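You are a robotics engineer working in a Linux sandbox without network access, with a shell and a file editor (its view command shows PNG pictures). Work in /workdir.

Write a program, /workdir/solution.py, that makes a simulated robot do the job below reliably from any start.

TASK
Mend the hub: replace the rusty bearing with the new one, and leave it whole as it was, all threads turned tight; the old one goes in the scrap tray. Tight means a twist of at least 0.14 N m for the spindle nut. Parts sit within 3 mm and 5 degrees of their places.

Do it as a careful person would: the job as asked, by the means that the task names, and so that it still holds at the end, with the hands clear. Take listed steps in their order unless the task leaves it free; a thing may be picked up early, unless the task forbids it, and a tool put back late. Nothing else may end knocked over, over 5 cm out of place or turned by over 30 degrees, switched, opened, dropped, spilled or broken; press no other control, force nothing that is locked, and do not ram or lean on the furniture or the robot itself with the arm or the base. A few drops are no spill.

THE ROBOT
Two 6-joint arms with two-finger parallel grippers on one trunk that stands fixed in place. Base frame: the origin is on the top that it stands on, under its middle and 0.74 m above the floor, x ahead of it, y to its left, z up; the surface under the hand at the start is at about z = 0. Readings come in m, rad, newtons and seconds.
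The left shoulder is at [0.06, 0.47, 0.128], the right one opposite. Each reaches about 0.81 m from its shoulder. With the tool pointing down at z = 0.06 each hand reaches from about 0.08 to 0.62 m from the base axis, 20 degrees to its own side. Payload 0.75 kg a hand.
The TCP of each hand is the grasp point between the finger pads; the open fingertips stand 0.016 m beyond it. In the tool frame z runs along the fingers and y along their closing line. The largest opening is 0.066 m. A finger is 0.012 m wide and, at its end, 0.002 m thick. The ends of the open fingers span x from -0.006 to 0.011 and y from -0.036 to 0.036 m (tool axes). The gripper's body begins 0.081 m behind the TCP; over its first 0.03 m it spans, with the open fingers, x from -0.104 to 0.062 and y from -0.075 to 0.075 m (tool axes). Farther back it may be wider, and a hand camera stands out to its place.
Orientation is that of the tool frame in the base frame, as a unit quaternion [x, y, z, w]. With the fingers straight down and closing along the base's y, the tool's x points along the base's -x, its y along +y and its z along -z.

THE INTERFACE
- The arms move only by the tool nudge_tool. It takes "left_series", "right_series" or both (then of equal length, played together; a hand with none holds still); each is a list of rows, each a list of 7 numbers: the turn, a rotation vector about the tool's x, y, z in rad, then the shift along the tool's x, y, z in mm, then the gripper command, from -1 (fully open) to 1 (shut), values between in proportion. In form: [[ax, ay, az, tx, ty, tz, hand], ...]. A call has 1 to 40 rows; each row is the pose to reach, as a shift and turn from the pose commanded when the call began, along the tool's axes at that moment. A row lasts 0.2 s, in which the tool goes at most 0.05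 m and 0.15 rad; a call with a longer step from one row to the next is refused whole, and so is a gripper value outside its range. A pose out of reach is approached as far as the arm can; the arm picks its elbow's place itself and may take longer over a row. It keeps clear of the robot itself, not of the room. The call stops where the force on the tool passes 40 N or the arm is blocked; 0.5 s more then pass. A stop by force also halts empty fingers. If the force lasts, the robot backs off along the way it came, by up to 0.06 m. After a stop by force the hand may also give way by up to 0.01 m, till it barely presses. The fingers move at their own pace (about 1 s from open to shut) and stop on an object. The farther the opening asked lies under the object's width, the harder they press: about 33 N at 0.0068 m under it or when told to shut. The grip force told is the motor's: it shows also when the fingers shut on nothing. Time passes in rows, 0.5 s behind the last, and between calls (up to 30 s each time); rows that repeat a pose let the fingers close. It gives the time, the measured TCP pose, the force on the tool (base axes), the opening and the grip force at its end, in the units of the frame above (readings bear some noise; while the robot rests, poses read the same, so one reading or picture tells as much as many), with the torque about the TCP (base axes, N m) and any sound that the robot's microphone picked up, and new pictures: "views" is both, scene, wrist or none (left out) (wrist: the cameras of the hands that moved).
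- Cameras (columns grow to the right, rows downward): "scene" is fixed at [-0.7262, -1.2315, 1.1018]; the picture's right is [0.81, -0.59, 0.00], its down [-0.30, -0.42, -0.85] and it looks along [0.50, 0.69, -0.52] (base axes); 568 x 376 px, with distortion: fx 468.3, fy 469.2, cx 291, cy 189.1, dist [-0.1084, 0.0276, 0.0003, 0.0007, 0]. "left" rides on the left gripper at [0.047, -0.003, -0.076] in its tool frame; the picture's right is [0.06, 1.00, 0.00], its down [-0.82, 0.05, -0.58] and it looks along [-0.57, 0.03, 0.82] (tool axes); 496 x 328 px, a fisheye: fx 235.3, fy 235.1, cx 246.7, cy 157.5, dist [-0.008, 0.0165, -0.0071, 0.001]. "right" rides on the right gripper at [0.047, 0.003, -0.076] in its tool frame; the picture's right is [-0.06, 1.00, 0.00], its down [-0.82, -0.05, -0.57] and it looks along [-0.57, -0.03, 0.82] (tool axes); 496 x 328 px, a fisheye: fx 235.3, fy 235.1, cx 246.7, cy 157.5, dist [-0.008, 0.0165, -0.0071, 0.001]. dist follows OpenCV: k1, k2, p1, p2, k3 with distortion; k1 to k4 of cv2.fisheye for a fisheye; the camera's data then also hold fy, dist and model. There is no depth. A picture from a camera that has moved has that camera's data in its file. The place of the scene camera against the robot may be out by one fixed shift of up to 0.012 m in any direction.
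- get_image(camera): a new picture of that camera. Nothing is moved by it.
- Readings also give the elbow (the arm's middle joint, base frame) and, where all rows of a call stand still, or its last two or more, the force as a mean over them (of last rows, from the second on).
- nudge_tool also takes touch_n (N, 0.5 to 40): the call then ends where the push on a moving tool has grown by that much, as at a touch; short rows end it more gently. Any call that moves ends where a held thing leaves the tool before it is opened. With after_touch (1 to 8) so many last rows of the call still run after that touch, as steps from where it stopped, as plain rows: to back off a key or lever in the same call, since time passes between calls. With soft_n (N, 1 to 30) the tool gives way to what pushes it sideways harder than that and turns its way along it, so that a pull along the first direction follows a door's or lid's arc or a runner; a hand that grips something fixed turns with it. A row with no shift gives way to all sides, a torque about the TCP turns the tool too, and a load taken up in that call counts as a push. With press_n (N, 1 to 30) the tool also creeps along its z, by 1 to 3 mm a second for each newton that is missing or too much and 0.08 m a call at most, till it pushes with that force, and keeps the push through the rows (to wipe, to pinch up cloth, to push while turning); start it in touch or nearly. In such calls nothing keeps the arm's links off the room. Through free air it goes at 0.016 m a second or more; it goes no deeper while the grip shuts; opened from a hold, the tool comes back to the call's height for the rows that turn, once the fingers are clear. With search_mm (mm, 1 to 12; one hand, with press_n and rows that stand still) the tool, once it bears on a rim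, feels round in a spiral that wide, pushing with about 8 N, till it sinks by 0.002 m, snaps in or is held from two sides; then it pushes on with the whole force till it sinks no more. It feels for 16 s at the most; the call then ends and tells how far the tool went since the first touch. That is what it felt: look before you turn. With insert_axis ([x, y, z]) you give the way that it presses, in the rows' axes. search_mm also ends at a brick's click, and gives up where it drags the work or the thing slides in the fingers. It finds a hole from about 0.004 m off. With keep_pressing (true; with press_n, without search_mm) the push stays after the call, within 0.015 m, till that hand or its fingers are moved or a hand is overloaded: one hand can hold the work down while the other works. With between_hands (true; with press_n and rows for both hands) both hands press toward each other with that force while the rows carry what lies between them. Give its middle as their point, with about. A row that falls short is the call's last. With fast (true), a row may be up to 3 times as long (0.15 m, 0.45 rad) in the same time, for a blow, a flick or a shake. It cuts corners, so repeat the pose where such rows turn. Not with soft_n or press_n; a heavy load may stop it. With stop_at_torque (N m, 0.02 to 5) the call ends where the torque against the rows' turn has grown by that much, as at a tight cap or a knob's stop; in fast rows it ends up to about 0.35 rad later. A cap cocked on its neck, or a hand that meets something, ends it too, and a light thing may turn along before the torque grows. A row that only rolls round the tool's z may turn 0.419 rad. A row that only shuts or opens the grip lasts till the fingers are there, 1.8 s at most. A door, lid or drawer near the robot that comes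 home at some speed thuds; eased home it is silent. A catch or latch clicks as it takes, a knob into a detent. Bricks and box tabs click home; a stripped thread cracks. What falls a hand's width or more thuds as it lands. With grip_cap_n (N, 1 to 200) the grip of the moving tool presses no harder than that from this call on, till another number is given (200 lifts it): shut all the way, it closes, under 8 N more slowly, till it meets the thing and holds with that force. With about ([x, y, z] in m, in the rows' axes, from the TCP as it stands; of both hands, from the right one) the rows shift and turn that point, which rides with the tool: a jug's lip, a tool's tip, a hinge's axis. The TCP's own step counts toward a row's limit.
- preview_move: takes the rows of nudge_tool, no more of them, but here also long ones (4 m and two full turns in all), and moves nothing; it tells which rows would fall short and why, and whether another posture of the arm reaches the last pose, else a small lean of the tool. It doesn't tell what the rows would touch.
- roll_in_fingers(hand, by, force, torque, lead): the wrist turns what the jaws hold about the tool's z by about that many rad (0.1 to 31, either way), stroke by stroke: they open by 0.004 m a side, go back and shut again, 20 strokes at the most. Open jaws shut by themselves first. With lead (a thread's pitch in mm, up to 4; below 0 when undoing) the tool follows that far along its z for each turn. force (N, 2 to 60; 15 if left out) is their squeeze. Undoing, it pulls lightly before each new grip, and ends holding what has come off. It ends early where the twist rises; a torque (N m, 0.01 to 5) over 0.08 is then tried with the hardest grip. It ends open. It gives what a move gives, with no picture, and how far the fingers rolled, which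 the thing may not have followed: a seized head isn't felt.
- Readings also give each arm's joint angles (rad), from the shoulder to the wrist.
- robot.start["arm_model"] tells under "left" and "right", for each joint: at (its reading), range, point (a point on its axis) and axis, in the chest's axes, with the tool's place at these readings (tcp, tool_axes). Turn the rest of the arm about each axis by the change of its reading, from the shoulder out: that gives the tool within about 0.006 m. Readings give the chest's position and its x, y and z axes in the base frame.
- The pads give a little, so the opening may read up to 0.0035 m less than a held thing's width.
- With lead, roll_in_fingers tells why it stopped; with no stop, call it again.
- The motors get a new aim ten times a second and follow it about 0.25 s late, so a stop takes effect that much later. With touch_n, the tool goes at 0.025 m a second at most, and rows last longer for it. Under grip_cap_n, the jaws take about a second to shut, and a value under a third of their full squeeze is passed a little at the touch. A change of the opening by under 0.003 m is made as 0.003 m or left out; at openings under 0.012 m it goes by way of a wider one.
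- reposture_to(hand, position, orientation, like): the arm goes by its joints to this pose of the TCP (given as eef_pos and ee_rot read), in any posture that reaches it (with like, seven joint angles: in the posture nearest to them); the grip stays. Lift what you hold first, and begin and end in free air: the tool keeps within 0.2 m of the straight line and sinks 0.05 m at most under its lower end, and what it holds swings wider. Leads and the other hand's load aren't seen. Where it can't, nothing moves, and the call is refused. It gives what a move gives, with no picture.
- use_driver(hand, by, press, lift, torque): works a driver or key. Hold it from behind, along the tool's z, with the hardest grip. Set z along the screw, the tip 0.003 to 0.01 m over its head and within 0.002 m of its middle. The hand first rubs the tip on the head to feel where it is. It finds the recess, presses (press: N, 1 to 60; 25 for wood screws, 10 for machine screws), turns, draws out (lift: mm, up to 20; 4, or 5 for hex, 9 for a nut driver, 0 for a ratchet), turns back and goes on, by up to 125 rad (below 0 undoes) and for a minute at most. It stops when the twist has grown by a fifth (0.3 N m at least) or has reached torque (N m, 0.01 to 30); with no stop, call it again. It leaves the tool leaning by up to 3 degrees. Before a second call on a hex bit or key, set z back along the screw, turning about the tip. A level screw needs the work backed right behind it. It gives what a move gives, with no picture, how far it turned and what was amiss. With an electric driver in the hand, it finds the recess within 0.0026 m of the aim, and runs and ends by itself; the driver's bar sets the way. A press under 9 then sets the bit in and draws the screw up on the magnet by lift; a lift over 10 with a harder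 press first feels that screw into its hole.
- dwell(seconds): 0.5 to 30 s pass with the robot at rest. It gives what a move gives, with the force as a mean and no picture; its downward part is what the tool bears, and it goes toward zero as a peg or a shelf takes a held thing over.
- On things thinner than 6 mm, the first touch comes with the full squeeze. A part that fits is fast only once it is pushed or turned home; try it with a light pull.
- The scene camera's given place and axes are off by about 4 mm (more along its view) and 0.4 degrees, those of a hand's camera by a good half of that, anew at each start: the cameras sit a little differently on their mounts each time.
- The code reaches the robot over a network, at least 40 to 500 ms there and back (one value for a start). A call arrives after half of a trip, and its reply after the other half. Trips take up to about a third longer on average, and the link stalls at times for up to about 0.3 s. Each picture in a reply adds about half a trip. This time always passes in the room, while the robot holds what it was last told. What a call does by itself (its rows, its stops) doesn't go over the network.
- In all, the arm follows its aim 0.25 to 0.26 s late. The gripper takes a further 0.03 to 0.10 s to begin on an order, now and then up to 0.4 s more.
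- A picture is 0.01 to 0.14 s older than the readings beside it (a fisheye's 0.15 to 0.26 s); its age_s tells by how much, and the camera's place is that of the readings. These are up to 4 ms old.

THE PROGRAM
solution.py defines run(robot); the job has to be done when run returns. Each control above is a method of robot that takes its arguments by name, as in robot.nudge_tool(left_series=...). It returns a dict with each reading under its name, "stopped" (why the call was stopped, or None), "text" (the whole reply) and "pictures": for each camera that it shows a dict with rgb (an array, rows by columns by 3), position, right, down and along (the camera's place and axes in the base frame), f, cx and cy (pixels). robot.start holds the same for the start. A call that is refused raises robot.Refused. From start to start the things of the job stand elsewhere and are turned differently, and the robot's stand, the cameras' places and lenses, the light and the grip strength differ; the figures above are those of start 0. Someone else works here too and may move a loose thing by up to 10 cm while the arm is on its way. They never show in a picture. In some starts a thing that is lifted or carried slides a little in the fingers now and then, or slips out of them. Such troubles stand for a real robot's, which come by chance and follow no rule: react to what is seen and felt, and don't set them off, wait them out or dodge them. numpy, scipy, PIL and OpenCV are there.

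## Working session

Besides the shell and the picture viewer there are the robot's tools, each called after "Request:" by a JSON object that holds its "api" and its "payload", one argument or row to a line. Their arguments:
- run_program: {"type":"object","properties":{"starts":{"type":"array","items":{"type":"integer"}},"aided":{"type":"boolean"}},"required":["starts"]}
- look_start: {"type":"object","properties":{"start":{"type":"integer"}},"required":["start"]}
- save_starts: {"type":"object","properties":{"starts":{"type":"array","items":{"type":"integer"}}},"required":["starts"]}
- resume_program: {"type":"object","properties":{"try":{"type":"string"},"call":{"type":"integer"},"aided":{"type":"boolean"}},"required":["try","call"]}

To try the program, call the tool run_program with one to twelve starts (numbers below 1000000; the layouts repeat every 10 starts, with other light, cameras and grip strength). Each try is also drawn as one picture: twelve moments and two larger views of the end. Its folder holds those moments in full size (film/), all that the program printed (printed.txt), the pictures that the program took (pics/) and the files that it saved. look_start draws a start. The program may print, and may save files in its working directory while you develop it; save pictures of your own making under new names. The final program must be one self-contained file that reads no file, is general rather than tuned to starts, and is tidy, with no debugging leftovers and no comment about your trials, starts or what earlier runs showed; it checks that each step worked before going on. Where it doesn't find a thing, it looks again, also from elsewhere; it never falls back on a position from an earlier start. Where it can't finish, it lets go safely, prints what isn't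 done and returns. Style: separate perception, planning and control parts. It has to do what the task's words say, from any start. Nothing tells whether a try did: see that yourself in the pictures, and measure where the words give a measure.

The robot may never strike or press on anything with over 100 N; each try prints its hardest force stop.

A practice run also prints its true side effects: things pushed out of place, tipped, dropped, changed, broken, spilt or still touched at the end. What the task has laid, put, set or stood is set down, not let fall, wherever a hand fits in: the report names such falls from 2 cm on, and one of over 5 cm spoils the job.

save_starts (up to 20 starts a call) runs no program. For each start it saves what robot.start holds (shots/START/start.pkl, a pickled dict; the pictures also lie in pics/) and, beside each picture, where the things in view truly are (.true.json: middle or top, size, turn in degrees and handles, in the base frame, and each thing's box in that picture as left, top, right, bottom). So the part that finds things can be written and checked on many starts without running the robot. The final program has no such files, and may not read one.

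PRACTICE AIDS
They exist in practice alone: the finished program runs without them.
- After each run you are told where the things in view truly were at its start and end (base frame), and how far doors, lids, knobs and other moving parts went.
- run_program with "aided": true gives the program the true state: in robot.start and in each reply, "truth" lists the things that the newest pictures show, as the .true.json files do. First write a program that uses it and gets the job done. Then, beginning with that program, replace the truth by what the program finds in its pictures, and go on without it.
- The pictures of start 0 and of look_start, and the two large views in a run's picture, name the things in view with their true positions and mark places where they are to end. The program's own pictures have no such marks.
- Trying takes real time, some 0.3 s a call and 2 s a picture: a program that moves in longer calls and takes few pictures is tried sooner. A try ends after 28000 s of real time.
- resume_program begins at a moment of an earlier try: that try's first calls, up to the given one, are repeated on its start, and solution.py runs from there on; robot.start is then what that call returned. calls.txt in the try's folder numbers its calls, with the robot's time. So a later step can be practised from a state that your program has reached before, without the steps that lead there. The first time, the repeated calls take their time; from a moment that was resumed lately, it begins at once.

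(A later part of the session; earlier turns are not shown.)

```bash
cd /workdir; awk '/=== step 15/{p=1} /=== step 16/{p=0} p' runs/063_start46/trace.txt | grep -v '^ *[0-9]* *[<>] \(survey\|find_changes\|examine\)' | grep -v ' \.\. ' | cut -c1-210 | head -110
```

```text
=== step 15 after call 478 put back the hub
 478  > refit_hub
 478   > to_spindle
 478    > grip
 482     . settle n2  l [175.2 -98.1 127.7] off[0.5 0.3 1.7] F[ 1. -3.  5.] Tz-0.06 w0.0660
 483     ~ fit_hub pic 483 P([ 212.  -135.4    0.4] tilt 0.7 yaw -37 s0.61) our-stud hub d[-0.   0.6  0.4] t0 y-83.0
 485     . settle n2  r [ 253.8 -171.5  127.7] off[-0.8  1.1  0.7] F[2. 0. 6.] Tz0.14 w0.0660
 486     ~ fit_hub pic 486 P([ 206.4 -145.6   -3.6] tilt 1.3 yaw -35 s0.65) our-stud hub d[-5.6 -9.6 -3.6] t0 y-83.0
 488     . settle n2  l [ 172.5 -101.2   83. ] off[-0.8 -1.   0.9] F[ 1. -4.  6.] Tz-0.10 w0.0239
 489     ~ fit_hub pic 489 P([ 212.7 -135.3    0.7] tilt 0.8 yaw -37 s0.55) our-stud hub d[0.7 0.7 0.7] t0 y-83.0
 492     . settle n3  r [ 250.4 -177.6   77.4] off[-0.7 -0.   0. ] F[ 2. -0.  5.] Tz0.12 w0.0245
 493     ~ fit_hub pic 493 P([ 203.6 -144.2   -2.4] tilt 1.0 yaw -34 s0.51) our-stud hub d[-8.4 -8.2 -2.4] t0 y-83.0
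 495     . settle n2  l [ 173.1 -100.5   56.8] off[-0.1 -0.4  0.5] F[ 1. -3.  5.] Tz-0.14 w0.0239
 496     . jaws n1  l [ 174.  -100.2   55.7] off[ 0.8 -0.1 -0.6] F[ 0. -1.  4.] Tz-0.06 w0.0170
 500     . lower n4 True l [ 174.9 -101.7   49.6] off[ 1.7 -1.6  5.3] F[ 1.  2. 11.] Tz-0.15 w0.0170
 502     . settle n1  r [ 247.9 -177.2   52.7] off[-0.2 -0.5  0.3] F[0. 2. 5.] Tz0.05 w0.0245
 503     . jaws n1  r [ 247.9 -177.1   52.3] off[-0.2 -0.4 -0.1] F[2. 0. 4.] Tz0.04 w0.0174
 506     . lower n3 True r [ 248.5 -175.4   45.4] off[0.4 1.3 2. ] F[-1. -3. 13.] Tz0.21 w0.0177
 508     . jaws n1  l [ 173.4 -102.8   51.3] off[-1.5 -1.1  1.7] F[ 2. -4.  2.] Tz-0.13 w0.0109
 509     . jaws n1  r [ 247.1 -174.8   45.6] off[-1.4  0.6  0.2] F[-2. -0. -0.] Tz-0.15 w0.0112
 511    > gauge
 512     W four-stud hub [0.212, -0.135, 0.057] tilt 4 yaw -85.0 was [0.212, -0.136, 0.036] -83.0
 512     W small outer bearing [0.213, -0.134, 0.079] tilt 4 yaw -85.0 was [0.213, -0.136, 0.058] -83.0
 512     ~ fit_hub pic 512 P([ 213.5 -136.8   21.1] tilt 3.1 yaw -37 s0.47) our-stud hub d[ 1.5 -1.8  0.1] t4 y-85.0
 513     ~ fit_hub pic 513 P([ 204.1 -146.1   17.5] tilt 5.2 yaw -36 s0.50) our-stud hub d[ -8.9 -11.1  -4.5] t4 y-85.0
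 513    < gauge True
 513    . lift n4  l [174.3 -99.5  69.7] off[  3.4   5.5 -18.6] F[  1.   2. -14.] Tz0.18 w0.0109 r [ 246.7 -176.9   68.1] off[ -3.8  -5.1 -12.5] F[ -1.   0. -19.] Tz-0.03 w0.0112
 514    !! stopped in row 7 (right hand): the held thing left the tool; the commanded pose is now the measured one
 514 Mishap: a stud of the hub is not in the fingers.
 514  > recover hub
 526   . jaws n1  l [ 159.5 -111.8  105.5] off[-1.5 -2.5  3.4] F[-3. 12. -1.] Tz-0.06 w0.0242
 529   . jaws n1  l [ 159.9 -113.6  161. ] off[ 0.1 -0.9  2.6] F[-4. 14. -4.] Tz0.07 w0.0301
 532   > locate hub
 538     . settle n1  r [ 214.7 -112.2  114.3] off[0.2 0.5 1.3] F[ 1. -0.  4.] Tz-0.01 w0.0660
 539     W four-stud hub [0.122, -0.065, 0.036] tilt 0 yaw 78.0 was [0.212, -0.135, 0.057] -85.0
 539     W small outer bearing [0.123, -0.065, 0.058] tilt 0 yaw 75.0 was [0.213, -0.134, 0.079] -85.0
 544     . settle n2  r [ 197.3 -151.7  114. ] off[0.3 1.4 1. ] F[1. 2. 5.] Tz-0.01 w0.0660
 545     ~ fit_twice pic 545 P([ 169.8 -105.3    5.7] tilt 0.5 yaw 35 s0.10) 
 555    ~ find_upright pic 555 P([0. 0. 0.] tilt 0.0 yaw 0 s0.00) 
 559     . settle n1  r [122.8 -95.1 115.5] off[1.4 1.6 2.5] F[1. 2. 5.] Tz0.02 w0.0660
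 564     . settle n1  r [127.9 -51.5 114.7] off[-0.7  1.8  1.7] F[-0.  3.  5.] Tz-0.02 w0.0660
 565     ~ fit_twice pic 565 P([122.3 -67.1   0.4] tilt 0.5 yaw 34 s0.62) our-stud hub d[ 0.3 -2.1  0.4] t0 y78.0
 565   > check_outer
 565    > locate outer bearing
 566      . settle n1  r [119.9 -88.  108.7] off[1.  0.8 1.3] F[ 1. 12. -0.] Tz-0.04 w0.0660
 571      . settle n1  r [125.9 -44.6 108.4] off[0.3 0.7 1. ] F[-1.  3.  5.] Tz0.04 w0.0660
 572      ~ fit_twice pic 572 P([125.1 -66.   47. ] tilt 0.4 yaw -0 s0.78) uter bearing d[ 2.1 -1.  -3. ] t0 y75.0
 572  > refit_hub
 572   > to_spindle
 572    > grip
 576     . settle n2  l [ 94.6 -19.7 128.4] off[-0.4 -0.6  2. ] F[ 1. -1.  5.] Tz-0.07 w0.0660
 577     ~ fit_hub pic 577 P([122.7 -65.6  -0.4] tilt 0.4 yaw 34 s0.65) our-stud hub d[ 0.7 -0.6 -0.4] t0 y78.0
 580     . settle n3  r [ 152.9 -114.7  125.6] off[ 0.3 -0.6 -0.4] F[-1.  1.  6.] Tz0.11 w0.0660
 581     ~ fit_hub pic 581 P([117.3 -70.8  -0.4] tilt 0.9 yaw 34 s0.60) our-stud hub d[-4.7 -5.8 -0.4] t0 y78.0
 582     . settle n1  l [ 95.2 -19.2  82. ] off[-0.  -0.3  1. ] F[-0. -3.  6.] Tz-0.09 w0.0242
 583     ~ fit_hub pic 583 P([123.6 -66.1   0. ] tilt 0.7 yaw 34 s0.57) our-stud hub d[ 1.6 -1.1  0. ] t0 y78.0
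 584     . settle n1  r [ 149.4 -117.8   81.5] off[ 1.3 -0.7  0.7] F[0. 0. 4.] Tz0.11 w0.0239
 585     ~ fit_hub pic 585 P([114.2 -70.    0.3] tilt 0.8 yaw 37 s0.55) our-stud hub d[-7.8 -5.   0.3] t0 y78.0
 587     . settle n2  l [ 95.4 -19.8  55.9] off[-1.2 -0.4  0. ] F[ 1. -0. 13.] Tz0.16 w0.0242
 588     . jaws n1  l [ 95.4 -19.8  55.9] off[-1.2 -0.4  0. ] F[0. 1. 7.] Tz0.11 w0.0170
 591     . lower n3 True l [ 95.  -22.6  57.6] off[-1.6 -3.2 10.7] F[-2.  3. 23.] Tz0.55 w0.0170
 595     . settle n3  r [ 146.2 -115.    53.9] off[-0.8  1.1 -0.8] F[1. 0. 3.] Tz0.09 w0.0239
 596     . jaws n1  r [ 146.  -115.7   53.5] off[-1.   0.4 -1.2] F[-0. -1.  2.] Tz-0.09 w0.0167
 599     . lower n3 True r [ 146.7 -114.6   48.7] off[-0.3  1.5  3. ] F[-0. -3. 13.] Tz0.17 w0.0170
 601     . jaws n1  l [ 94.9 -22.3  57.7] off[-0.1  0.3  0.1] F[0. 0. 1.] Tz0.21 w0.0112
 602     . jaws n1  r [ 145.  -114.7   48.7] off[-1.7 -0.1  0. ] F[ 2.  0. -0.] Tz0.07 w0.0112
 604    > gauge
 605     W four-stud hub [0.12, -0.065, 0.059] tilt 3 yaw 76.0 was [0.122, -0.065, 0.036] 78.0
 605     W small outer bearing [0.121, -0.064, 0.081] tilt 3 yaw 73.0 was [0.123, -0.065, 0.058] 75.0
 605     ~ fit_hub pic 605 P([121.9 -67.2  22.7] tilt 1.5 yaw 34 s0.52) our-stud hub d[ 1.9 -2.2 -0.3] t3 y76.0
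 606     ~ fit_hub pic 606 P([112.9 -70.9  22.7] tilt 2.6 yaw 34 s0.52) our-stud hub d[-7.1 -5.9 -0.3] t2 y76.0
 606    < gauge False
 606 Mishap: the hub has slid in the fingers.
 606  > recover hub
 618   . jaws n1  l [ 91.2 -24.7  58. ] off[-0.3 -0.1  0.7] F[-1. -0. -7.] Tz0.06 w0.0242
 619   . jaws n1  r [ 149.7 -109.7   50.8] off[1.6 1.5 2.2] F[ 1.  5. -5.] Tz0.09 w0.0242
 623   . jaws n1  l [ 89.3 -26.4 128.3] off[-0.8 -1.7  3.5] F[ 2. -9. -2.] Tz-0.01 w0.0301
 626   . jaws n1  r [ 150.5 -108.8  117.9] off[0.4 1.4 3.7] F[ 0.  4. -2.] Tz-0.02 w0.0301
 627   > locate hub
 633     . settle n1  r [116.9 -88.  113.9] off[-1.1  0.5  0.9] F[0. 3. 5.] Tz-0.02 w0.0660
 634     W four-stud hub [0.123, -0.064, 0.036] tilt 0 yaw 83.0 was [0.12, -0.065, 0.059] 76.0
 634     W small outer bearing [0.123, -0.063, 0.058] tilt 0 yaw 80.0 was [0.121, -0.064, 0.081] 73.0
 638     . settle n1  r [124.5 -43.5 114.9] off[-0.1  1.5  1.9] F[0. 3. 6.] Tz-0.01 w0.0660
 639     ~ fit_twice pic 639 P([122.2 -65.3   0.6] tilt 0.7 yaw 39 s0.60) our-stud hub d[-0.8 -1.3  0.6] t0 y83.0
 639   > check_outer
 639    > locate outer bearing
 643      . settle n1  r [118.4 -88.6 108. ] off[-0.4 -1.5  0.4] F[0. 3. 5.] Tz-0.03 w0.0660
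 648      . settle n1  r [126.  -42.3 109.6] off[0.5 1.3 2. ] F[0. 3. 5.] Tz0.02 w0.0660
 649      ~ fit_twice pic 649 P([125.  -64.5  47.3] tilt 0.5 yaw -0 s0.78) uter bearing d[ 2.  -1.5 -2.7] t0 y80.0
 649  > refit_hub
 649   > to_spindle
 649    > grip
 655     . settle n4  l [ 89.6 -19.7 126.1] off[-1.   1.1 -0.9] F[-0. -2.  5.] Tz-0.06 w0.0660
 656     ~ fit_hub pic 656 P([123.2 -63.9  -0.1] tilt 0.5 yaw 40 s0.65) our-stud hub d[ 0.2  0.1 -0.1] t0 y83.0
 658     . settle n2  r [ 156.6 -109.6  128.2] off[-0.5 -0.   1.9] F[1. 1. 5.] Tz0.07 w0.0660
 659     ~ fit_hub pic 659 P([118.1 -69.2  -0.5] tilt 0.7 yaw 42 s0.61) our-stud hub d[-4.9 -5.2 -0.5] t0 y83.0
 660     . settle n1  l [ 93.9 -19.9  80.8] off[ 1.8  0.2 -0.6] F[ 1. -3.  6.] Tz-0.06 w0.0239
 661     ~ fit_hub pic 661 P([124.3 -64.4  -0.2] tilt 0.7 yaw 40 s0.58) our-stud hub d[ 1.3 -0.4 -0.2] t0 y83.0
 662     . settle n1  r [ 155.5 -111.8   80.1] off[ 1.2 -0.2 -0.3] F[1. 3. 4.] Tz0.12 w0.0239
 663     ~ fit_hub pic 663 P([114.5 -69.1   0.4] tilt 0.8 yaw 41 s0.57) our-stud hub d[-8.5 -5.1  0.4] t0 y83.0
 664     . settle n1  l [ 92.7 -20.4  56.3] off[-0.1  0.3  0.8] F[-2.  4.  8.] Tz0.20 w0.0239
 665     . jaws n1  l [ 93.6 -20.9  56.2] off[ 0.8 -0.2  0.7] F[ 1. -2. 11.] Tz0.18 w0.0167
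 668     . lower n3 True l [ 93.9 -23.5  57.2] off[ 1.1 -2.8 10.7] F[-0.  6. 21.] Tz0.42 w0.0167
 670     . settle n1  r [ 150.4 -112.1   53.9] off[ 0.5  0.6 -1.1] F[ 0. -0.  4.] Tz-0.01 w0.0239
 671     . jaws n1  r [ 149.4 -111.5   53.7] off[-0.5  1.2 -1.3] F[0. 3. 4.] Tz0.04 w0.0170
 674     . lower n3 True r [ 149.4 -111.4   48.6] off[-0.5  1.3  2.6] F[-0. -1. 12.] Tz0.12 w0.0170
 676     . jaws n1  l [ 92.8 -24.   59.2] off[-1.1 -0.5  2. ] F[-1. -3.  0.] Tz-0.25 w0.0112
 677     . jaws n1  r [ 149.3 -111.5   49.2] off[-0.1 -0.1  0.6] F[ 0. -0.  0.] Tz0.15 w0.0112
 679    > gauge
 680     W four-stud hub [0.122, -0.063, 0.059] tilt 2 yaw 81.0 was [0.123, -0.064, 0.036] 83.0
```

```bash
cd /workdir; grep -B22 -A25 '484 Mishap' runs/063_start48/trace.txt | cut -c1-210; cat dev/exp.py
```

```text
 465     . jaws n1  l [183.9 -50.9  54.2] off[ 0.3 -0.  -1.4] F[ 1. -2.  5.] Tz-0.06 w0.0172
 466       .. l [184.3 -51.   51.2] off[ 0.7 -0.1 -1.4] F[ 1. -3.  4.] Tz-0.06 w0.0172
 467       .. l [184.3 -51.2  48.6] off[ 0.7 -0.3 -1. ] F[ 0. -1.  8.] Tz-0.18 w0.0172
 468       .. l [185.  -51.7  48.5] off[ 1.4 -0.8  1.9] F[ 1. -0. 10.] Tz-0.14 w0.0172
 469       .. l [185.1 -52.7  48.7] off[ 1.5 -1.8  5.1] F[ 1. -0. 14.] Tz-0.19 w0.0172
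 469     . lower n4 True l [185.1 -52.7  48.7] off[ 1.5 -1.8  5.1] F[ 1. -0. 14.] Tz-0.19 w0.0172
 472     . settle n2  r [ 105.6 -126.7   57.6] off[-0.3  0.2 -0. ] F[1. 2. 7.] Tz0.11 w0.0240
 473     . jaws n1  r [ 105.3 -127.2   56.6] off[-0.6 -0.3 -1. ] F[ 0. -0.  5.] Tz0.10 w0.0168
 474       .. r [ 105.1 -127.1   54. ] off[-0.8 -0.2 -0.6] F[ 0. -1.  6.] Tz0.12 w0.0168
 475       .. r [ 105.5 -126.6   51.3] off[-0.4  0.3 -0.3] F[1. 1. 7.] Tz0.07 w0.0168
 476       .. r [ 105.4 -126.1   50.8] off[-0.5  0.8  2.2] F[ 2. -1. 13.] Tz0.19 w0.0168
 476     . lower n3 True r [ 105.4 -126.1   50.8] off[-0.5  0.8  2.2] F[ 2. -1. 13.] Tz0.19 w0.0168
 478     . jaws n1  l [184.6 -52.6  48.8] off[-0.5  0.1  0.1] F[-0.  1.  0.] Tz-0.03 w0.0112
 479     . jaws n1  r [ 104.5 -125.6   50.7] off[-0.9  0.5 -0.1] F[-0. -1. -0.] Tz-0.03 w0.0112
 481    > gauge
 482     W four-stud hub [0.148, -0.084, 0.058] tilt 1 yaw -91.0 was [0.15, -0.083, 0.036] -93.0
 482     W small outer bearing [0.149, -0.084, 0.08] tilt 1 yaw -91.0 was [0.151, -0.084, 0.058] -93.0
 482     ~ fit_hub pic 482 P([141.1 -89.2  21.8] tilt 1.1 yaw 41 s0.41) our-stud hub d[-6.9 -5.2 -0.2] t1 y-91.0
 483     ~ fit_hub pic 483 P([139.7 -90.7  22.5] tilt 2.4 yaw 46 s0.47) our-stud hub d[-9.3 -6.7  0.5] t2 y-92.0
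 483    < gauge True
 483    . lift n4  l [181.  -51.4  69.6] off[ -7.9   2.2 -15.2] F[ -3.  -1. -13.] Tz-0.05 w0.0112 r [ 104.9 -128.7   73.1] off[  0.4  -6.2 -13. ] F[  3.   4. -19.] Tz-0.11 w0.0112
 484    !! stopped in row 1 (right hand): the held thing left the tool; the commanded pose is now the measured one
 484 Mishap: a stud of the hub is not in the fingers.
 484  > recover hub
 487     .. l [187.6 -49.1  67.3] off[ 3.6  2.  -0.7] F[2. 3. 7.] Tz-0.14 w0.0112
 488     .. l [187.8 -49.   60.7] off[ 3.8  2.1 -3.3] F[2. 2. 5.] Tz-0.20 w0.0112
 489     .. l [187.3 -47.5  54.5] off[ 3.3  3.6 -5.5] F[2. 0. 3.] Tz-0.16 w0.0112
 490     .. l [188.3 -48.2  49.5] off[ 4.3  2.9 -6.5] F[3. 2. 7.] Tz-0.18 w0.0112
 491     .. l [188.4 -49.4  49.4] off[ 4.4  1.7 -2.6] F[ 3. -0. 11.] Tz-0.22 w0.0112
 492     .. l [188.7 -49.8  49.6] off[4.7 1.3 1.6] F[ 3.  3. 14.] Tz-0.15 w0.0112
 493     .. l [189.2 -51.   49.3] off[5.2 0.1 5.3] F[ 2.  3. 15.] Tz-0.12 w0.0112
 494     .. l [189.3 -52.   48.8] off[ 5.3 -0.9  8.8] F[ 2.  4. 16.] Tz-0.17 w0.0112
 495     .. l [189.6 -53.4  48.7] off[ 5.6 -2.3 12.7] F[ 2.  3. 18.] Tz-0.22 w0.0112
 496     .. l [190.2 -54.9  48.6] off[ 6.2 -3.8 16.6] F[ 2.  6. 22.] Tz-0.21 w0.0112
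 498   . jaws n1  l [191.  -55.1  49. ] off[ 0.8 -0.2  0.4] F[ 2. -4.  3.] Tz-0.15 w0.0240
 501   . jaws n1  l [189.7 -54.6 103.1] off[-0.3 -0.8  0.5] F[ 0. -1.  1.] Tz0.06 w0.0304
 504   > locate hub
 504    > examine hub (P([141.8 -87.7   0. ] tilt 0.0 yaw 0 s0.00)) 0.0378 0.012
 510     . settle n1  r [135.6 -65.8 114.1] off[0.5 1.  1.1] F[-1.  3.  6.] Tz0.00 w0.0660
 511     W four-stud hub [0.153, -0.08, 0.036] tilt 0 yaw -101.0 was [0.148, -0.084, 0.058] -91.0
 511     W small outer bearing [0.153, -0.081, 0.058] tilt 0 yaw -101.0 was [0.149, -0.084, 0.08] -91.0
 515     . settle n1  r [ 150.  -109.4  114. ] off[ 1.4 -0.8  1. ] F[1. 1. 6.] Tz0.02 w0.0660
 516     ~ fit_twice pic 516 P([147.7 -84.6   1.4] tilt 0.5 yaw 35 s0.57) our-stud hub d[-5.3 -4.6  1.4] t0 y-101.0
 516    < examine P([147.7 -84.6   1.4] tilt 0.5 yaw 35 s0.57)
 516   > check_outer
 516    > locate outer bearing
 516     > examine outer bearing (P([147.7 -84.6  51.4] tilt 0.0 yaw 0 s0.00)) 0.02 0.012
 520      . settle n1  r [140.9 -62.7 109.4] off[-0.3  0.9  1. ] F[-0.  2.  5.] Tz-0.02 w0.0660
"""exp.py RUN STEP FILE : program = src + trace + FILE (defines exp(job)); job state from step STEP, arms re-read from robot.start"""
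import sys,glob,base64,zlib
src=''.join(open(f).read() for f in sorted(glob.glob('/workdir/src/*.py'))); a=sys.argv[1:]
resume=base64.b64encode(zlib.compress(open(f'/workdir/runs/{a[0]}/state_{int(a[1]):02d}.pkl','rb').read())).decode()
src+=open('/workdir/dev/trace.py').read()+f'\nRESUME={resume!r}\nLAST=99\n'+open(a[2]).read()+'''
def truth(*words,cam='scene'):
    p=D.spy.get_image(camera=cam)
    for t in p.get('truth',[]):
        if 'centre' in t and any(w in t['name'] for w in words): both('   T',t['name'],t['centre'],'tilt',t['tilt'],'yaw',t['yaw'])
def run(robot):
    D.spy=Spy(robot)
    first,D.calls,job=_U(io.BytesIO(zlib.decompress(base64.b64decode(RESUME)))).load()
    D.job=job
    for a in job.hands:
        a.read(robot.start); a.anchor(); a.jaw=1.0 if robot.start[a.side+'_grasp_force']>10 else float(np.clip(1-2*a.opening/FULL_OPENING,-1,1))
    try: exp(job)
    except Exception: both('=== CRASH',traceback.format_exc())
'''
open('/workdir/solution.py','w').write(src); compile(src,'s','exec')
```

```bash
cd /workdir && wc -l src/*.py && cat src/00_head.py src/10_view.py src/11_hand.py src/12_parts.py
```

```text
  108 src/00_head.py
  243 src/10_view.py
   33 src/11_hand.py
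  116 src/12_parts.py
  179 src/13_find.py
  303 src/20_plan.py
  283 src/30_arm.py
  210 src/40_hand.py
  123 src/41_fit.py
  187 src/42_hub.py
  176 src/43_scout.py
  180 src/50_job.py
 2141 total
"""Replace the rusty inner bearing of a trailer hub with two arms.

The file has four parts: geometry, perception, planning and control; the job
at the end strings them together. Lengths are in metres, angles in radians.
"""
from contextlib import suppress
from dataclasses import dataclass, field, replace
from functools import cached_property, partial
from itertools import chain, product

import cv2
import numpy as np
from scipy.spatial.transform import Rotation

UP = np.array([0.0, 0.0, 1.0])


# ---------------------------------------------------------------- geometry

def turn(vector):
    """The matrix of a rotation vector."""
    return cv2.Rodrigues(np.array(vector, float))[0]


def turn_vector(matrix):
    """The rotation vector of a matrix."""
    return Rotation.from_matrix(matrix).as_rotvec()


def turn_between(a, b):
    """The shortest rotation that takes unit vector a to unit vector b."""
    axis = np.cross(a, b)
    return turn(axis * np.arctan2(norm(axis), a @ b) / max(norm(axis), 1e-12))


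def norm(vector):
    return float(np.linalg.norm(vector))


def unit(vector):
    return vector / norm(vector)


def wrap(angle, period=2 * np.pi):
    return (angle + period / 2) % period - period / 2


def heading(angle):
    return np.array([np.cos(angle), np.sin(angle), 0.0])


def bearing_of(vector):
    return float(np.arctan2(vector[1], vector[0]))


def apart(a, b):
    """The distance of two places, seen from above."""
    return norm((a - b)[:2])


def at_height(point, z):
    return np.array([point[0], point[1], z])


def hand_axes(yaw, lean=0.0):
    """Fingers down with the camera behind the heading yaw, leaning camera-up by lean."""
    return turn(yaw * UP) @ turn([0.0, np.pi + lean, 0.0])


def hand_yaw(axes):
    return bearing_of(axes[:, 1]) - np.pi / 2


@dataclass
class Pose:
    """Where a thing is: the middle of its foot, its axes, and how well it was seen."""
    place: np.ndarray
    axes: np.ndarray = field(default_factory=lambda: np.eye(3))
    score: float = 0.0

    def apply(self, points):
        return np.asarray(points) @ self.axes.T + self.place

    def along(self, height):
        return self.place + height * self.axes[:, 2]

    def shifted(self, shift):
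        return replace(self, place=self.place + shift)

    def carry(self, local):
        """The pose of a thing that is given in this frame."""
        return Pose(self.apply(local.place), self.axes @ local.axes, local.score)

    def local(self, other):
        """The pose of a thing in this frame."""
        return Pose((other.place - self.place) @ self.axes, self.axes.T @ other.axes, other.score)

    @property
    def yaw(self):
        return bearing_of(self.axes[:, 0])

    @property
    def tilt(self):
        return float(np.arccos(np.clip(self.axes[2, 2], -1, 1)))


def best_of(poses):
    return max(poses, key=lambda pose: pose.score, default=Pose(np.zeros(3)))


# -------------------------------------------------------------- perception

WOOD = np.array([0.24, 0.33], np.float32)


def sample(image, pixels):
    """Bilinear values of an image at an array of (column, row) places."""
    flat = np.asarray(pixels, np.float32).reshape(-1, 2)
    rows = np.resize(flat, (-(-len(flat) // 1024), 1024, 2))
    values = cv2.remap(image, rows, None, cv2.INTER_LINEAR)
    values = values.reshape(rows.shape[0] * 1024, -1)[:len(flat)]
    return values.reshape(np.shape(pixels)[:-1] + image.shape[2:])


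def camera_of(picture):
    axes = np.array([picture["right"], picture["down"], picture["along"]], float).T
    return Pose(np.array(picture["position"], float), Rotation.from_matrix(axes).as_matrix())


class View:
    """One picture with its camera, its edges and its colours."""

    def __init__(self, picture, camera=None):
        self.camera = camera or camera_of(picture)
        self.focal = np.array([picture["f"], picture.get("fy", picture["f"])])
        self.middle = np.array([picture["cx"], picture["cy"]])
        self.lens = np.array(picture["dist"], float)
        self.fisheye = picture["model"] == "fisheye"
        rgb = cv2.GaussianBlur(np.asarray(picture["rgb"], np.float32), (0, 0), 0.8)
        self.bright = rgb.mean(axis=2)
        logs = np.log(cv2.GaussianBlur(rgb, (0, 0), 0.8) + 6)
        self.chroma = logs[..., :2] - logs[..., 1:]
        lit = (rgb.max(axis=2) > 6).astype(np.uint8)
        self.usable = cv2.erode(lit, np.ones((5, 5))).astype(np.float32)
        self.usable[[0, 1, -2, -1]] = self.usable[:, [0, 1, -2, -1]] = 0
        self._find_edges(rgb)

    @cached_property
    def tint(self):
        """Each pixel's colour against that of the wooden bench top in this picture."""
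        woody = (np.abs(self.chroma - WOOD) < [0.14, 0.16]).all(axis=2) & (self.usable > 0)
        return self.chroma - (np.median(self.chroma[woody], axis=0) if woody.sum() > 500 else WOOD)

    def _find_edges(self, rgb):
        dx, dy = (cv2.Scharr(rgb, -1, *order) / 32 for order in ((1, 0), (0, 1)))
        xx, xy, yy = ((a * b).mean(axis=2) for a, b in ((dx, dx), (dx, dy), (dy, dy)))
        self.tensor = np.dstack([xx + yy, xx - yy, 2 * xy])
        grain = np.percentile(np.sqrt(xx + yy)[self.usable > 0], 30)
        self.faint = 1.5 * grain + 0.012 * cv2.GaussianBlur(self.bright, (0, 0), 3) + 0.3
        self.edges = self.tensor[..., 1:] / (xx + yy + self.faint ** 2)[..., None]

    def _distort(self, radius):
        k = self.lens if self.fisheye else [*self.lens[:2], 0, 0]
        square = radius * radius
        return 1 + square * (k[0] + square * (k[1] + square * (k[2] + square * k[3])))

    def project(self, points):
        local = (points - self.camera.place) @ self.camera.axes
        side = np.hypot(local[..., 0], local[..., 1]) + 1e-12
        angle = np.minimum(np.arctan2(side, local[..., 2]), 1.45)
        radius = angle if self.fisheye else np.tan(angle)
        scale = radius * self._distort(radius) / side
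        return local[..., :2] * scale[..., None] * self.focal + self.middle

    def rays(self, pixels):
        offset = (np.asarray(pixels, float) - self.middle) / self.focal
        seen = np.linalg.norm(offset, axis=-1, keepdims=True) + 1e-12
        radius = seen
        for _ in range(8):
            radius = seen / self._distort(radius)
        angle = radius if self.fisheye else np.arctan(radius)
        local = np.concatenate([offset / seen * np.sin(angle), np.cos(angle)], axis=-1)
        return local @ self.camera.axes.T

    def on_level(self, pixels, z):
        rays = self.rays(pixels)
        reach = (z - self.camera.place[2]) / np.minimum(rays[..., 2:], -1e-3)
        return self.camera.place + rays * reach

    def hide(self, outline):
        """Leave out the part of the picture that a closed outline in space covers."""
        steps = np.linspace(0, 1, 8, endpoint=False)[:, None, None]
        dense = outline + steps * (np.roll(outline, -1, axis=0) - outline)
        pixels = np.round(self.project(dense.transpose(1, 0, 2).reshape(-1, 3))).astype(np.int32)
        cv2.fillPoly(self.usable, [pixels], 0)
        cv2.polylines(self.usable, [pixels], True, 0, 4)

    def hide_post(self, place, radius, height):
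        ends = np.array([at_height(place, 0.0), at_height(place, height)])
        width = 2 * radius * self.focal[0] / norm(ends[1] - self.camera.place)
        cv2.line(self.usable, *np.round(self.project(ends)).astype(int).tolist(), 0, int(width) + 2)


@dataclass
class Shape:
    """The edges of a thing as points with tangents, its round walls, and the tubes that hide them.

    Round its z, a wall is (radius, z) at both ends, and a tube (inner, outer, foot, top).
    """
    points: np.ndarray
    tangents: np.ndarray
    tubes: tuple = ()
    walls: tuple = ()
    period: float = 0.0

    @staticmethod
    def of(*outlines, tubes=(), walls=(), period=0.0):
        return Shape(*(np.vstack(part) for part in zip(*outlines)), tuple(tubes), tuple(walls), period)

    def seen_from(self, eye):
        """The edge points that an eye sees, and their tangents."""
        outlines = [(self.points, self.tangents)] + [edge for wall in self.walls for edge in silhouette(wall, eye)]
        points, tangents = (np.vstack(part) for part in zip(*outlines))
        rays = (eye - points) / np.linalg.norm(eye - points, axis=1, keepdims=True)
        rise = np.where(np.abs(rays[:, 2]) < 1e-6, 1e-6, rays[:, 2])
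        nearest = -(points * rays)[:, :2].sum(axis=1) / ((rays * rays)[:, :2].sum(axis=1) + 1e-12)
        seen = np.ones(len(points), bool)
        for inner, outer, foot, top in self.tubes:
            low, high = np.sort([(foot + 0.0002 - points[:, 2]) / rise, (top - 0.0002 - points[:, 2]) / rise], axis=0)
            low = np.maximum(low, 0.0006)
            radii = [np.linalg.norm((points + rays * t[:, None])[:, :2], axis=1)
                     for t in (np.clip(nearest, low, high), low, high)]
            seen &= ~((high > low) & (radii[0] < outer) & (np.maximum(*radii[1:]) > inner))
        return points[seen], tangents[seen]


def circle(radius, z, middle=(0.0, 0.0), count=None):
    count = count or int(np.clip(2400 * radius, 14, 110))
    angle = np.linspace(0, 2 * np.pi, count, endpoint=False)
    x, y = np.cos(angle), np.sin(angle)
    return (np.column_stack([middle[0] + radius * x, middle[1] + radius * y, np.full(count, z)]),
            np.column_stack([-y, x, np.zeros(count)]))


def line(start, end, count):
    start, end = np.array(start, float), np.array(end, float)
    steps = (np.arange(count)[:, None] + 0.5) / count
    return start + steps * (end - start), np.tile((end - start) / norm(end - start), (count, 1))


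def polygon(sides, radius, z, count, phase=0.0):
    corners = [radius * heading(phase + 2 * np.pi * k / sides) + z * UP for k in range(sides + 1)]
    return [line(a, b, count) for a, b in zip(corners, corners[1:])]


def silhouette(wall, eye):
    """The two lines along which an eye sees a round wall end."""
    (wide, foot), (narrow, top) = wall
    radius, distance = wide + (narrow - wide) * (eye[2] - foot) / (top - foot), norm(eye[:2])
    if abs(radius) >= distance:
        return []
    sides = [heading(bearing_of(eye) + way * np.arccos(radius / distance)) for way in (-1, 1)]
    count = int(np.ceil(500 * (top - foot) * distance / norm(eye)))
    return [line(wide * side + foot * UP, narrow * side + top * UP, count) for side in sides]


def outline_in(view, shape, pose):
    """The visible edge points of a shape: in space, in the picture, and their normals there."""
    points, tangents = shape.seen_from((view.camera.place - pose.place) @ pose.axes)
    points = pose.apply(points)
    pixels = view.project(points)
    along = view.project(points + 1e-4 * tangents @ pose.axes.T) - pixels
    along /= np.linalg.norm(along, axis=1, keepdims=True) + 1e-12
    return points, pixels, np.column_stack([-along[:, 1], along[:, 0]])


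def doubled(normals):
    return np.column_stack([normals[:, 0] ** 2 - normals[:, 1] ** 2, 2 * normals[:, 0] * normals[:, 1]])


def match_shifts(view, shape, pose, shifts):
    """How well the shape lies on the picture's edges after each of the shifts."""
    points, _, normals = outline_in(view, shape, pose)
    pixels = view.project(points + shifts[:, None])
    usable = sample(view.usable, pixels)
    agreement = (sample(view.edges, pixels) * doubled(normals)).sum(axis=2)
    return (agreement * usable).sum(axis=1) / (0.7 * usable.sum(axis=1) + 0.3 * len(points) + 1e-9)


def nearest_edges(view, pixels, normals, reach):
    """For each point, the offset of the best edge along its normal, and that edge's weight."""
    offsets = np.arange(-reach - 0.5, reach + 0.75, 0.5)
    tensor = sample(view.tensor, pixels[:, None] + offsets[:, None] * normals[:, None])
    agreement = (tensor[..., 1:] * doubled(normals)[:, None]).sum(axis=2)
    strength = np.sqrt(np.maximum(agreement, 0))
    before, here, after = strength[:, :-2], strength[:, 1:-1], strength[:, 2:]
    clear = (here ** 2 / (tensor[:, 1:-1, 0] + sample(view.faint, pixels)[:, None] ** 2 + 1e-9))
    merit = clear * (here >= before) * (here > after)
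    best = np.argmax(merit * here ** 0.3 * np.exp(-0.7 * (offsets[1:-1] / reach) ** 2), axis=1)
    pick = np.arange(len(pixels)), best
    bend = np.minimum(before[pick] - 2 * here[pick] + after[pick], -1e-6)
    offset = offsets[1:-1][best] + np.clip(0.25 * (before[pick] - after[pick]) / bend, -0.3, 0.3)
    return offset, merit[pick] * (sample(view.usable, pixels) > 0.99)


def refine(view, shape, pose, spread, prior=None):
    """Pull a pose onto the nearest edges; spread is the doubt in its shift and turn."""
    prior = prior or pose
    stiffness = 1 / np.maximum(spread, 1e-7) ** 2
    for reach in (3.0, 2.5, 2.0, 1.5, 1.5, 1.5):
        points, pixels, normals = outline_in(view, shape, pose)
        offset, weight = nearest_edges(view, pixels, normals, reach)
        slopes = np.column_stack([((view.project(points + 1e-5 * axis) - pixels) * normals).sum(axis=1)
                                  for axis in np.eye(3)]) / 1e-5
        jacobian = np.hstack([slopes, np.cross(points - pose.place, slopes)])
        drift = np.r_[pose.place - prior.place, turn_vector(pose.axes @ prior.axes.T)]
        step = np.zeros(6)
        for _ in range(3):
            trust = 0.5 * weight / (1 + ((offset - jacobian @ step) / (0.35 * reach)) ** 2) ** 2
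            step = np.linalg.solve((jacobian.T * trust) @ jacobian + np.diag(stiffness),
                                   jacobian.T @ (trust * offset) - stiffness * drift)
        pose = Pose(pose.place + step[:3], turn(step[3:]) @ pose.axes)
    _, pixels, normals = outline_in(view, shape, pose)
    offset, weight = nearest_edges(view, pixels, normals, 2.0)
    usable = sample(view.usable, pixels) > 0.99
    support = (weight * np.exp(-0.5 * (offset / 0.8) ** 2)).sum()
    return replace(pose, score=float(support / (0.8 * usable.sum() + 0.2 * len(usable) + 1e-9)))


def search(view, shape, guess, radius, depth, count=4):
    """The best rough poses within radius of a guess and within depth of its height."""
    sight = guess.apply(shape.points.mean(axis=0)) - view.camera.place
    pitch = max(1.6 * norm(sight) / view.focal[0], radius / 32)
    across = np.arange(-np.ceil(radius / pitch), np.ceil(radius / pitch) + 1) * pitch
    grid = np.stack(np.meshgrid(across, across, [0.0]), axis=-1).reshape(len(across), -1, 3)
    size = np.linalg.norm(shape.points[:, :2], axis=1).max()
    rise = min(pitch * abs(sight[2]) / size, 0.006)
    found = []
    for z in np.arange(-np.floor(depth / rise), np.floor(depth / rise) + 1) * rise:
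        shifts = grid + sight * z / sight[2]
        scores = match_shifts(view, shape, guess, shifts.reshape(-1, 3)).reshape(grid.shape[:2])
        peaks = scores >= cv2.dilate(scores, np.ones((5, 5)))
        found += zip(scores[peaks], shifts[peaks])
    found.sort(key=lambda entry: -entry[0])
    return [Pose(guess.place + shift, guess.axes, score) for score, shift in found[:count]]


def best_spin(view, shape, pose, spin):
    """The pose turned about its own axis by up to spin, so that the shape matches best."""
    poses = [replace(pose, axes=pose.axes @ turn(angle * UP)) for angle in np.arange(-spin, spin, 0.025)]
    return max(poses, key=lambda spun: match_shifts(view, shape, spun, np.zeros((1, 3)))[0])


FULL_OPENING = 0.066
WRIST_BEHIND = 0.2
FINGER_REACH = 0.016
FINGER_MIDDLE = 0.0025


def fingertip_shape(opening):
    """The outline of both fingertips in the tool frame."""
    lines = []
    for side in (-1, 1):
        y = side * opening / 2
        lines += [line([0.0076, y, 0.016], [-0.0015, y, 0.016], 8),
                  line([-0.0015, y, 0.014], [-0.0107, y + side * 0.0027, -0.009], 12),
                  line([0.0089, y + side * 0.001, 0.016], [0.0133, y + side * 0.0142, -0.009], 16)]
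    return Shape.of(*lines)


def finger_outlines(opening):
    """Closed outlines in the tool frame that cover the fingers in a hand's picture."""
    outline = np.array([[0.008, 0.0, 0.016], [0.017, 0.025, -0.029], [0.024, 0.06, -0.035],
                        [0.0, 0.12, -0.07], [-0.06, 0.008, -0.085], [-0.0107, 0.0027, -0.009],
                        [-0.0015, 0.0, 0.016]]) + [0.0, opening / 2, 0.0]
    return outline, outline * [1, -1, 1]


def calibrate_mount(picture, mount, opening):
    """The camera's true place on the hand, from where it sees the fingertips."""
    view, shape = View(picture, mount), fingertip_shape(opening)
    origin, spread = Pose(np.zeros(3)), np.r_[[0.003] * 3, [0.0] * 3]
    best = best_of(refine(view, shape, rough, spread, origin) for rough in search(view, shape, origin, 0.008, 0.007))
    return Pose(mount.place - best.place, mount.axes, best.score)


@dataclass(frozen=True, eq=False)
class Part:
    """A part of the hub: its edges, its tint against the wood, its size, the height of its seat, how wide it is
    in the jaws, how far above its foot the fingertips end, and the tilts at which it can lie on the bench."""
    name: str
    shape: Shape
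    colour: tuple
    radius: float
    height: float
    seat: float
    width: float
    grip: float
    rests: tuple = (0.0,)

    def middle(self, pose):
        return pose.along(self.height / 2)

    def extent(self, tilt):
        """How far it reaches above and below its middle at a tilt."""
        return (self.height * abs(np.cos(tilt)) + self.width * np.sin(tilt)) / 2

    def span(self, pose):
        """The heights of its lowest and its highest point."""
        return self.middle(pose)[2] + self.extent(pose.tilt) * np.array([-1, 1])

    def merit(self, pose):
        """How well it was seen, less something for a tilt at which it cannot rest: a ring's tilt is ambiguous."""
        return pose.score - 0.2 * min(abs(pose.tilt - rest) for rest in self.rests)

    def lying(self, pose):
        """How it comes to rest when it is let go in a pose."""
        tilt = min(self.rests, key=lambda rest: abs(rest - pose.tilt))
        under = self.middle(pose) - self.extent(pose.tilt) * UP
        if not tilt:
            return Pose(under, turn(pose.yaw * UP))
        return min(self.poses(under, tilt), key=lambda rest: norm(rest.axes[:, 2] - pose.axes[:, 2]))

    def poses(self, place, tilt):
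        """The ways it may lie on a place at a tilt."""
        headings = np.arange(0, 2 * np.pi, 0.22 / max(np.sin(tilt), 0.01))
        turns = [turn(yaw * UP) @ turn([0.0, tilt, 0.0]) for yaw in headings]
        return [Pose(place + self.extent(tilt) * UP - self.height / 2 * axes[:, 2], axes) for axes in turns]


SPINDLE_TOP = 0.124
SPINDLE_WIDTH = 0.0175
SPINDLE_TUBES = ((0.0, 0.008, 0.0, 0.120),)
PLATE_HALF = 0.0692
ROUND_FIXTURE = 0.125
STUD_CIRCLE = 0.051
STUD_TOP = 0.0583
FLANGE_TOP = 0.032


def plate_outlines():
    bolts = [circle(0.0057, 0.0129, (0.0572 * x, 0.0572 * y)) for x in (-1, 1) for y in (-1, 1)]
    return polygon(4, PLATE_HALF * np.sqrt(2), 0.0067, 30, np.pi / 4) + bolts


def stud_outlines():
    return [circle(0.0051, STUD_TOP, STUD_CIRCLE * heading(k * np.pi / 2)[:2]) for k in range(4)]


def ring(outer, bore, height):
    return circle(outer, height, count=46), circle(bore, height, count=30)


def with_tubes(shape, tubes, seat=0.0):
    """A shape at its seat among other things, whose tubes hide some of it."""
    lowered = tuple((inner, outer, foot - seat, top - seat) for inner, outer, foot, top in tubes)
    return replace(shape, tubes=shape.tubes + lowered)


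BEARING_SHAPE = Shape.of(*ring(0.0188, 0.014, 0.016), circle(0.0229, 0.001),
                         tubes=[(0.014, 0.0185, 0.0, 0.016)])
HUB_TUBES = [(0.0226, 0.026, FLANGE_TOP, 0.072)]
HUB_RINGS = circle(0.063, FLANGE_TOP), circle(0.030, FLANGE_TOP), *ring(0.0265, 0.0226, 0.072)

CAP_RINGS = circle(0.0255, 0.008), circle(0.0223, 0.0103), circle(0.0178, 0.035)
CAP_SHAPE = Shape.of(*CAP_RINGS, circle(0.0222, 0.0), walls=[((0.0223, 0.0103), (0.0212, 0.03))],
                     tubes=[(0.0, 0.0215, 0.005, 0.028), (0.0, 0.016, 0.005, 0.0349), (0.0, 0.0252, 0.005, 0.008)])
NUT_CORNERS = [line(corner + 0.003 * UP, corner + 0.013 * UP, 3)
               for corner in (0.0162 * heading(k * np.pi / 3) for k in range(6))]
NUT_SHAPE = Shape.of(*polygon(6, 0.0162, 0.0163, 7), *polygon(6, 0.0159, 0.0012, 5), *NUT_CORNERS,
                     circle(0.0096, 0.016, count=28), tubes=[(0.0096, 0.0133, 0.0, 0.016)], period=np.pi / 3)
SPACER_SHAPE = Shape.of(*ring(0.0125, 0.0099, 0.029), circle(0.0124, 0.0, count=36),
                        tubes=[(0.0099, 0.0122, 0.0, 0.029)], walls=[((0.0125, 0.0), (0.0125, 0.029))])
HUB_SHAPE = Shape.of(*HUB_RINGS, *stud_outlines(), tubes=HUB_TUBES, period=np.pi / 2)

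RED, BRASS, STEEL, BLUED, RUST = (0.55, -0.16), (-0.04, 0.18), (-0.08, -0.18), (-0.05, -0.26), (0.17, -0.1)
CAP = Part("cap", CAP_SHAPE, RED, 0.0255, 0.035, 0.107, 0.0435, 0.011, (0.0, 1.73, np.pi))
NUT = Part("nut", NUT_SHAPE, BRASS, 0.0162, 0.016, 0.110, 0.0276, 0.0055, (0.0, np.pi / 2))
WASHER = Part("washer", Shape.of(*ring(0.0165, 0.0092, 0.003)), BLUED, 0.0165, 0.003, 0.106, 0.0305, 0.0)
OUTER = Part("outer bearing", Shape.of(*ring(0.0191, 0.0105, 0.016)), STEEL, 0.0191, 0.016, 0.090, 0.0365, 0.0105)
HUB = Part("hub", HUB_SHAPE, None, 0.063, 0.072, 0.040, 0.011, 0.046)
SPACER = Part("spacer", SPACER_SHAPE, BLUED, 0.0125, 0.029, 0.061, 0.0234, 0.012, (0.0, np.pi / 2))
RUSTY = Part("rusty bearing", BEARING_SHAPE, RUST, 0.0229, 0.016, 0.045, 0.0434, 0.0045)
FRESH = Part("new bearing", BEARING_SHAPE, STEEL, 0.0229, 0.016, 0.045, 0.0434, 0.0045)

FIXTURE_TUBES = [(0.0, 0.022, 0.0, 0.045), *SPINDLE_TUBES]
SPINDLE_TIP = Shape.of(circle(0.008, SPINDLE_TOP, count=24))
BARE_PLATE = Shape.of(*plate_outlines(), tubes=FIXTURE_TUBES, period=np.pi / 2)
FIXTURE = Shape.of(*plate_outlines(), (SPINDLE_TIP.points, SPINDLE_TIP.tangents),
                   tubes=FIXTURE_TUBES, period=np.pi / 2)

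TRAY_SIZE = np.array([0.14, 0.11])
TRAY_HEIGHT = 0.028
TRAY_FLOOR = 0.004

SEEN = 0.36
SURE = 0.48
CELL = 0.005
GRID = np.stack(np.meshgrid(np.arange(-0.25, 0.55, CELL), np.arange(-0.5, 0.5, CELL), [0.0],
                            indexing="ij"), axis=-1)[:, :, 0]
```

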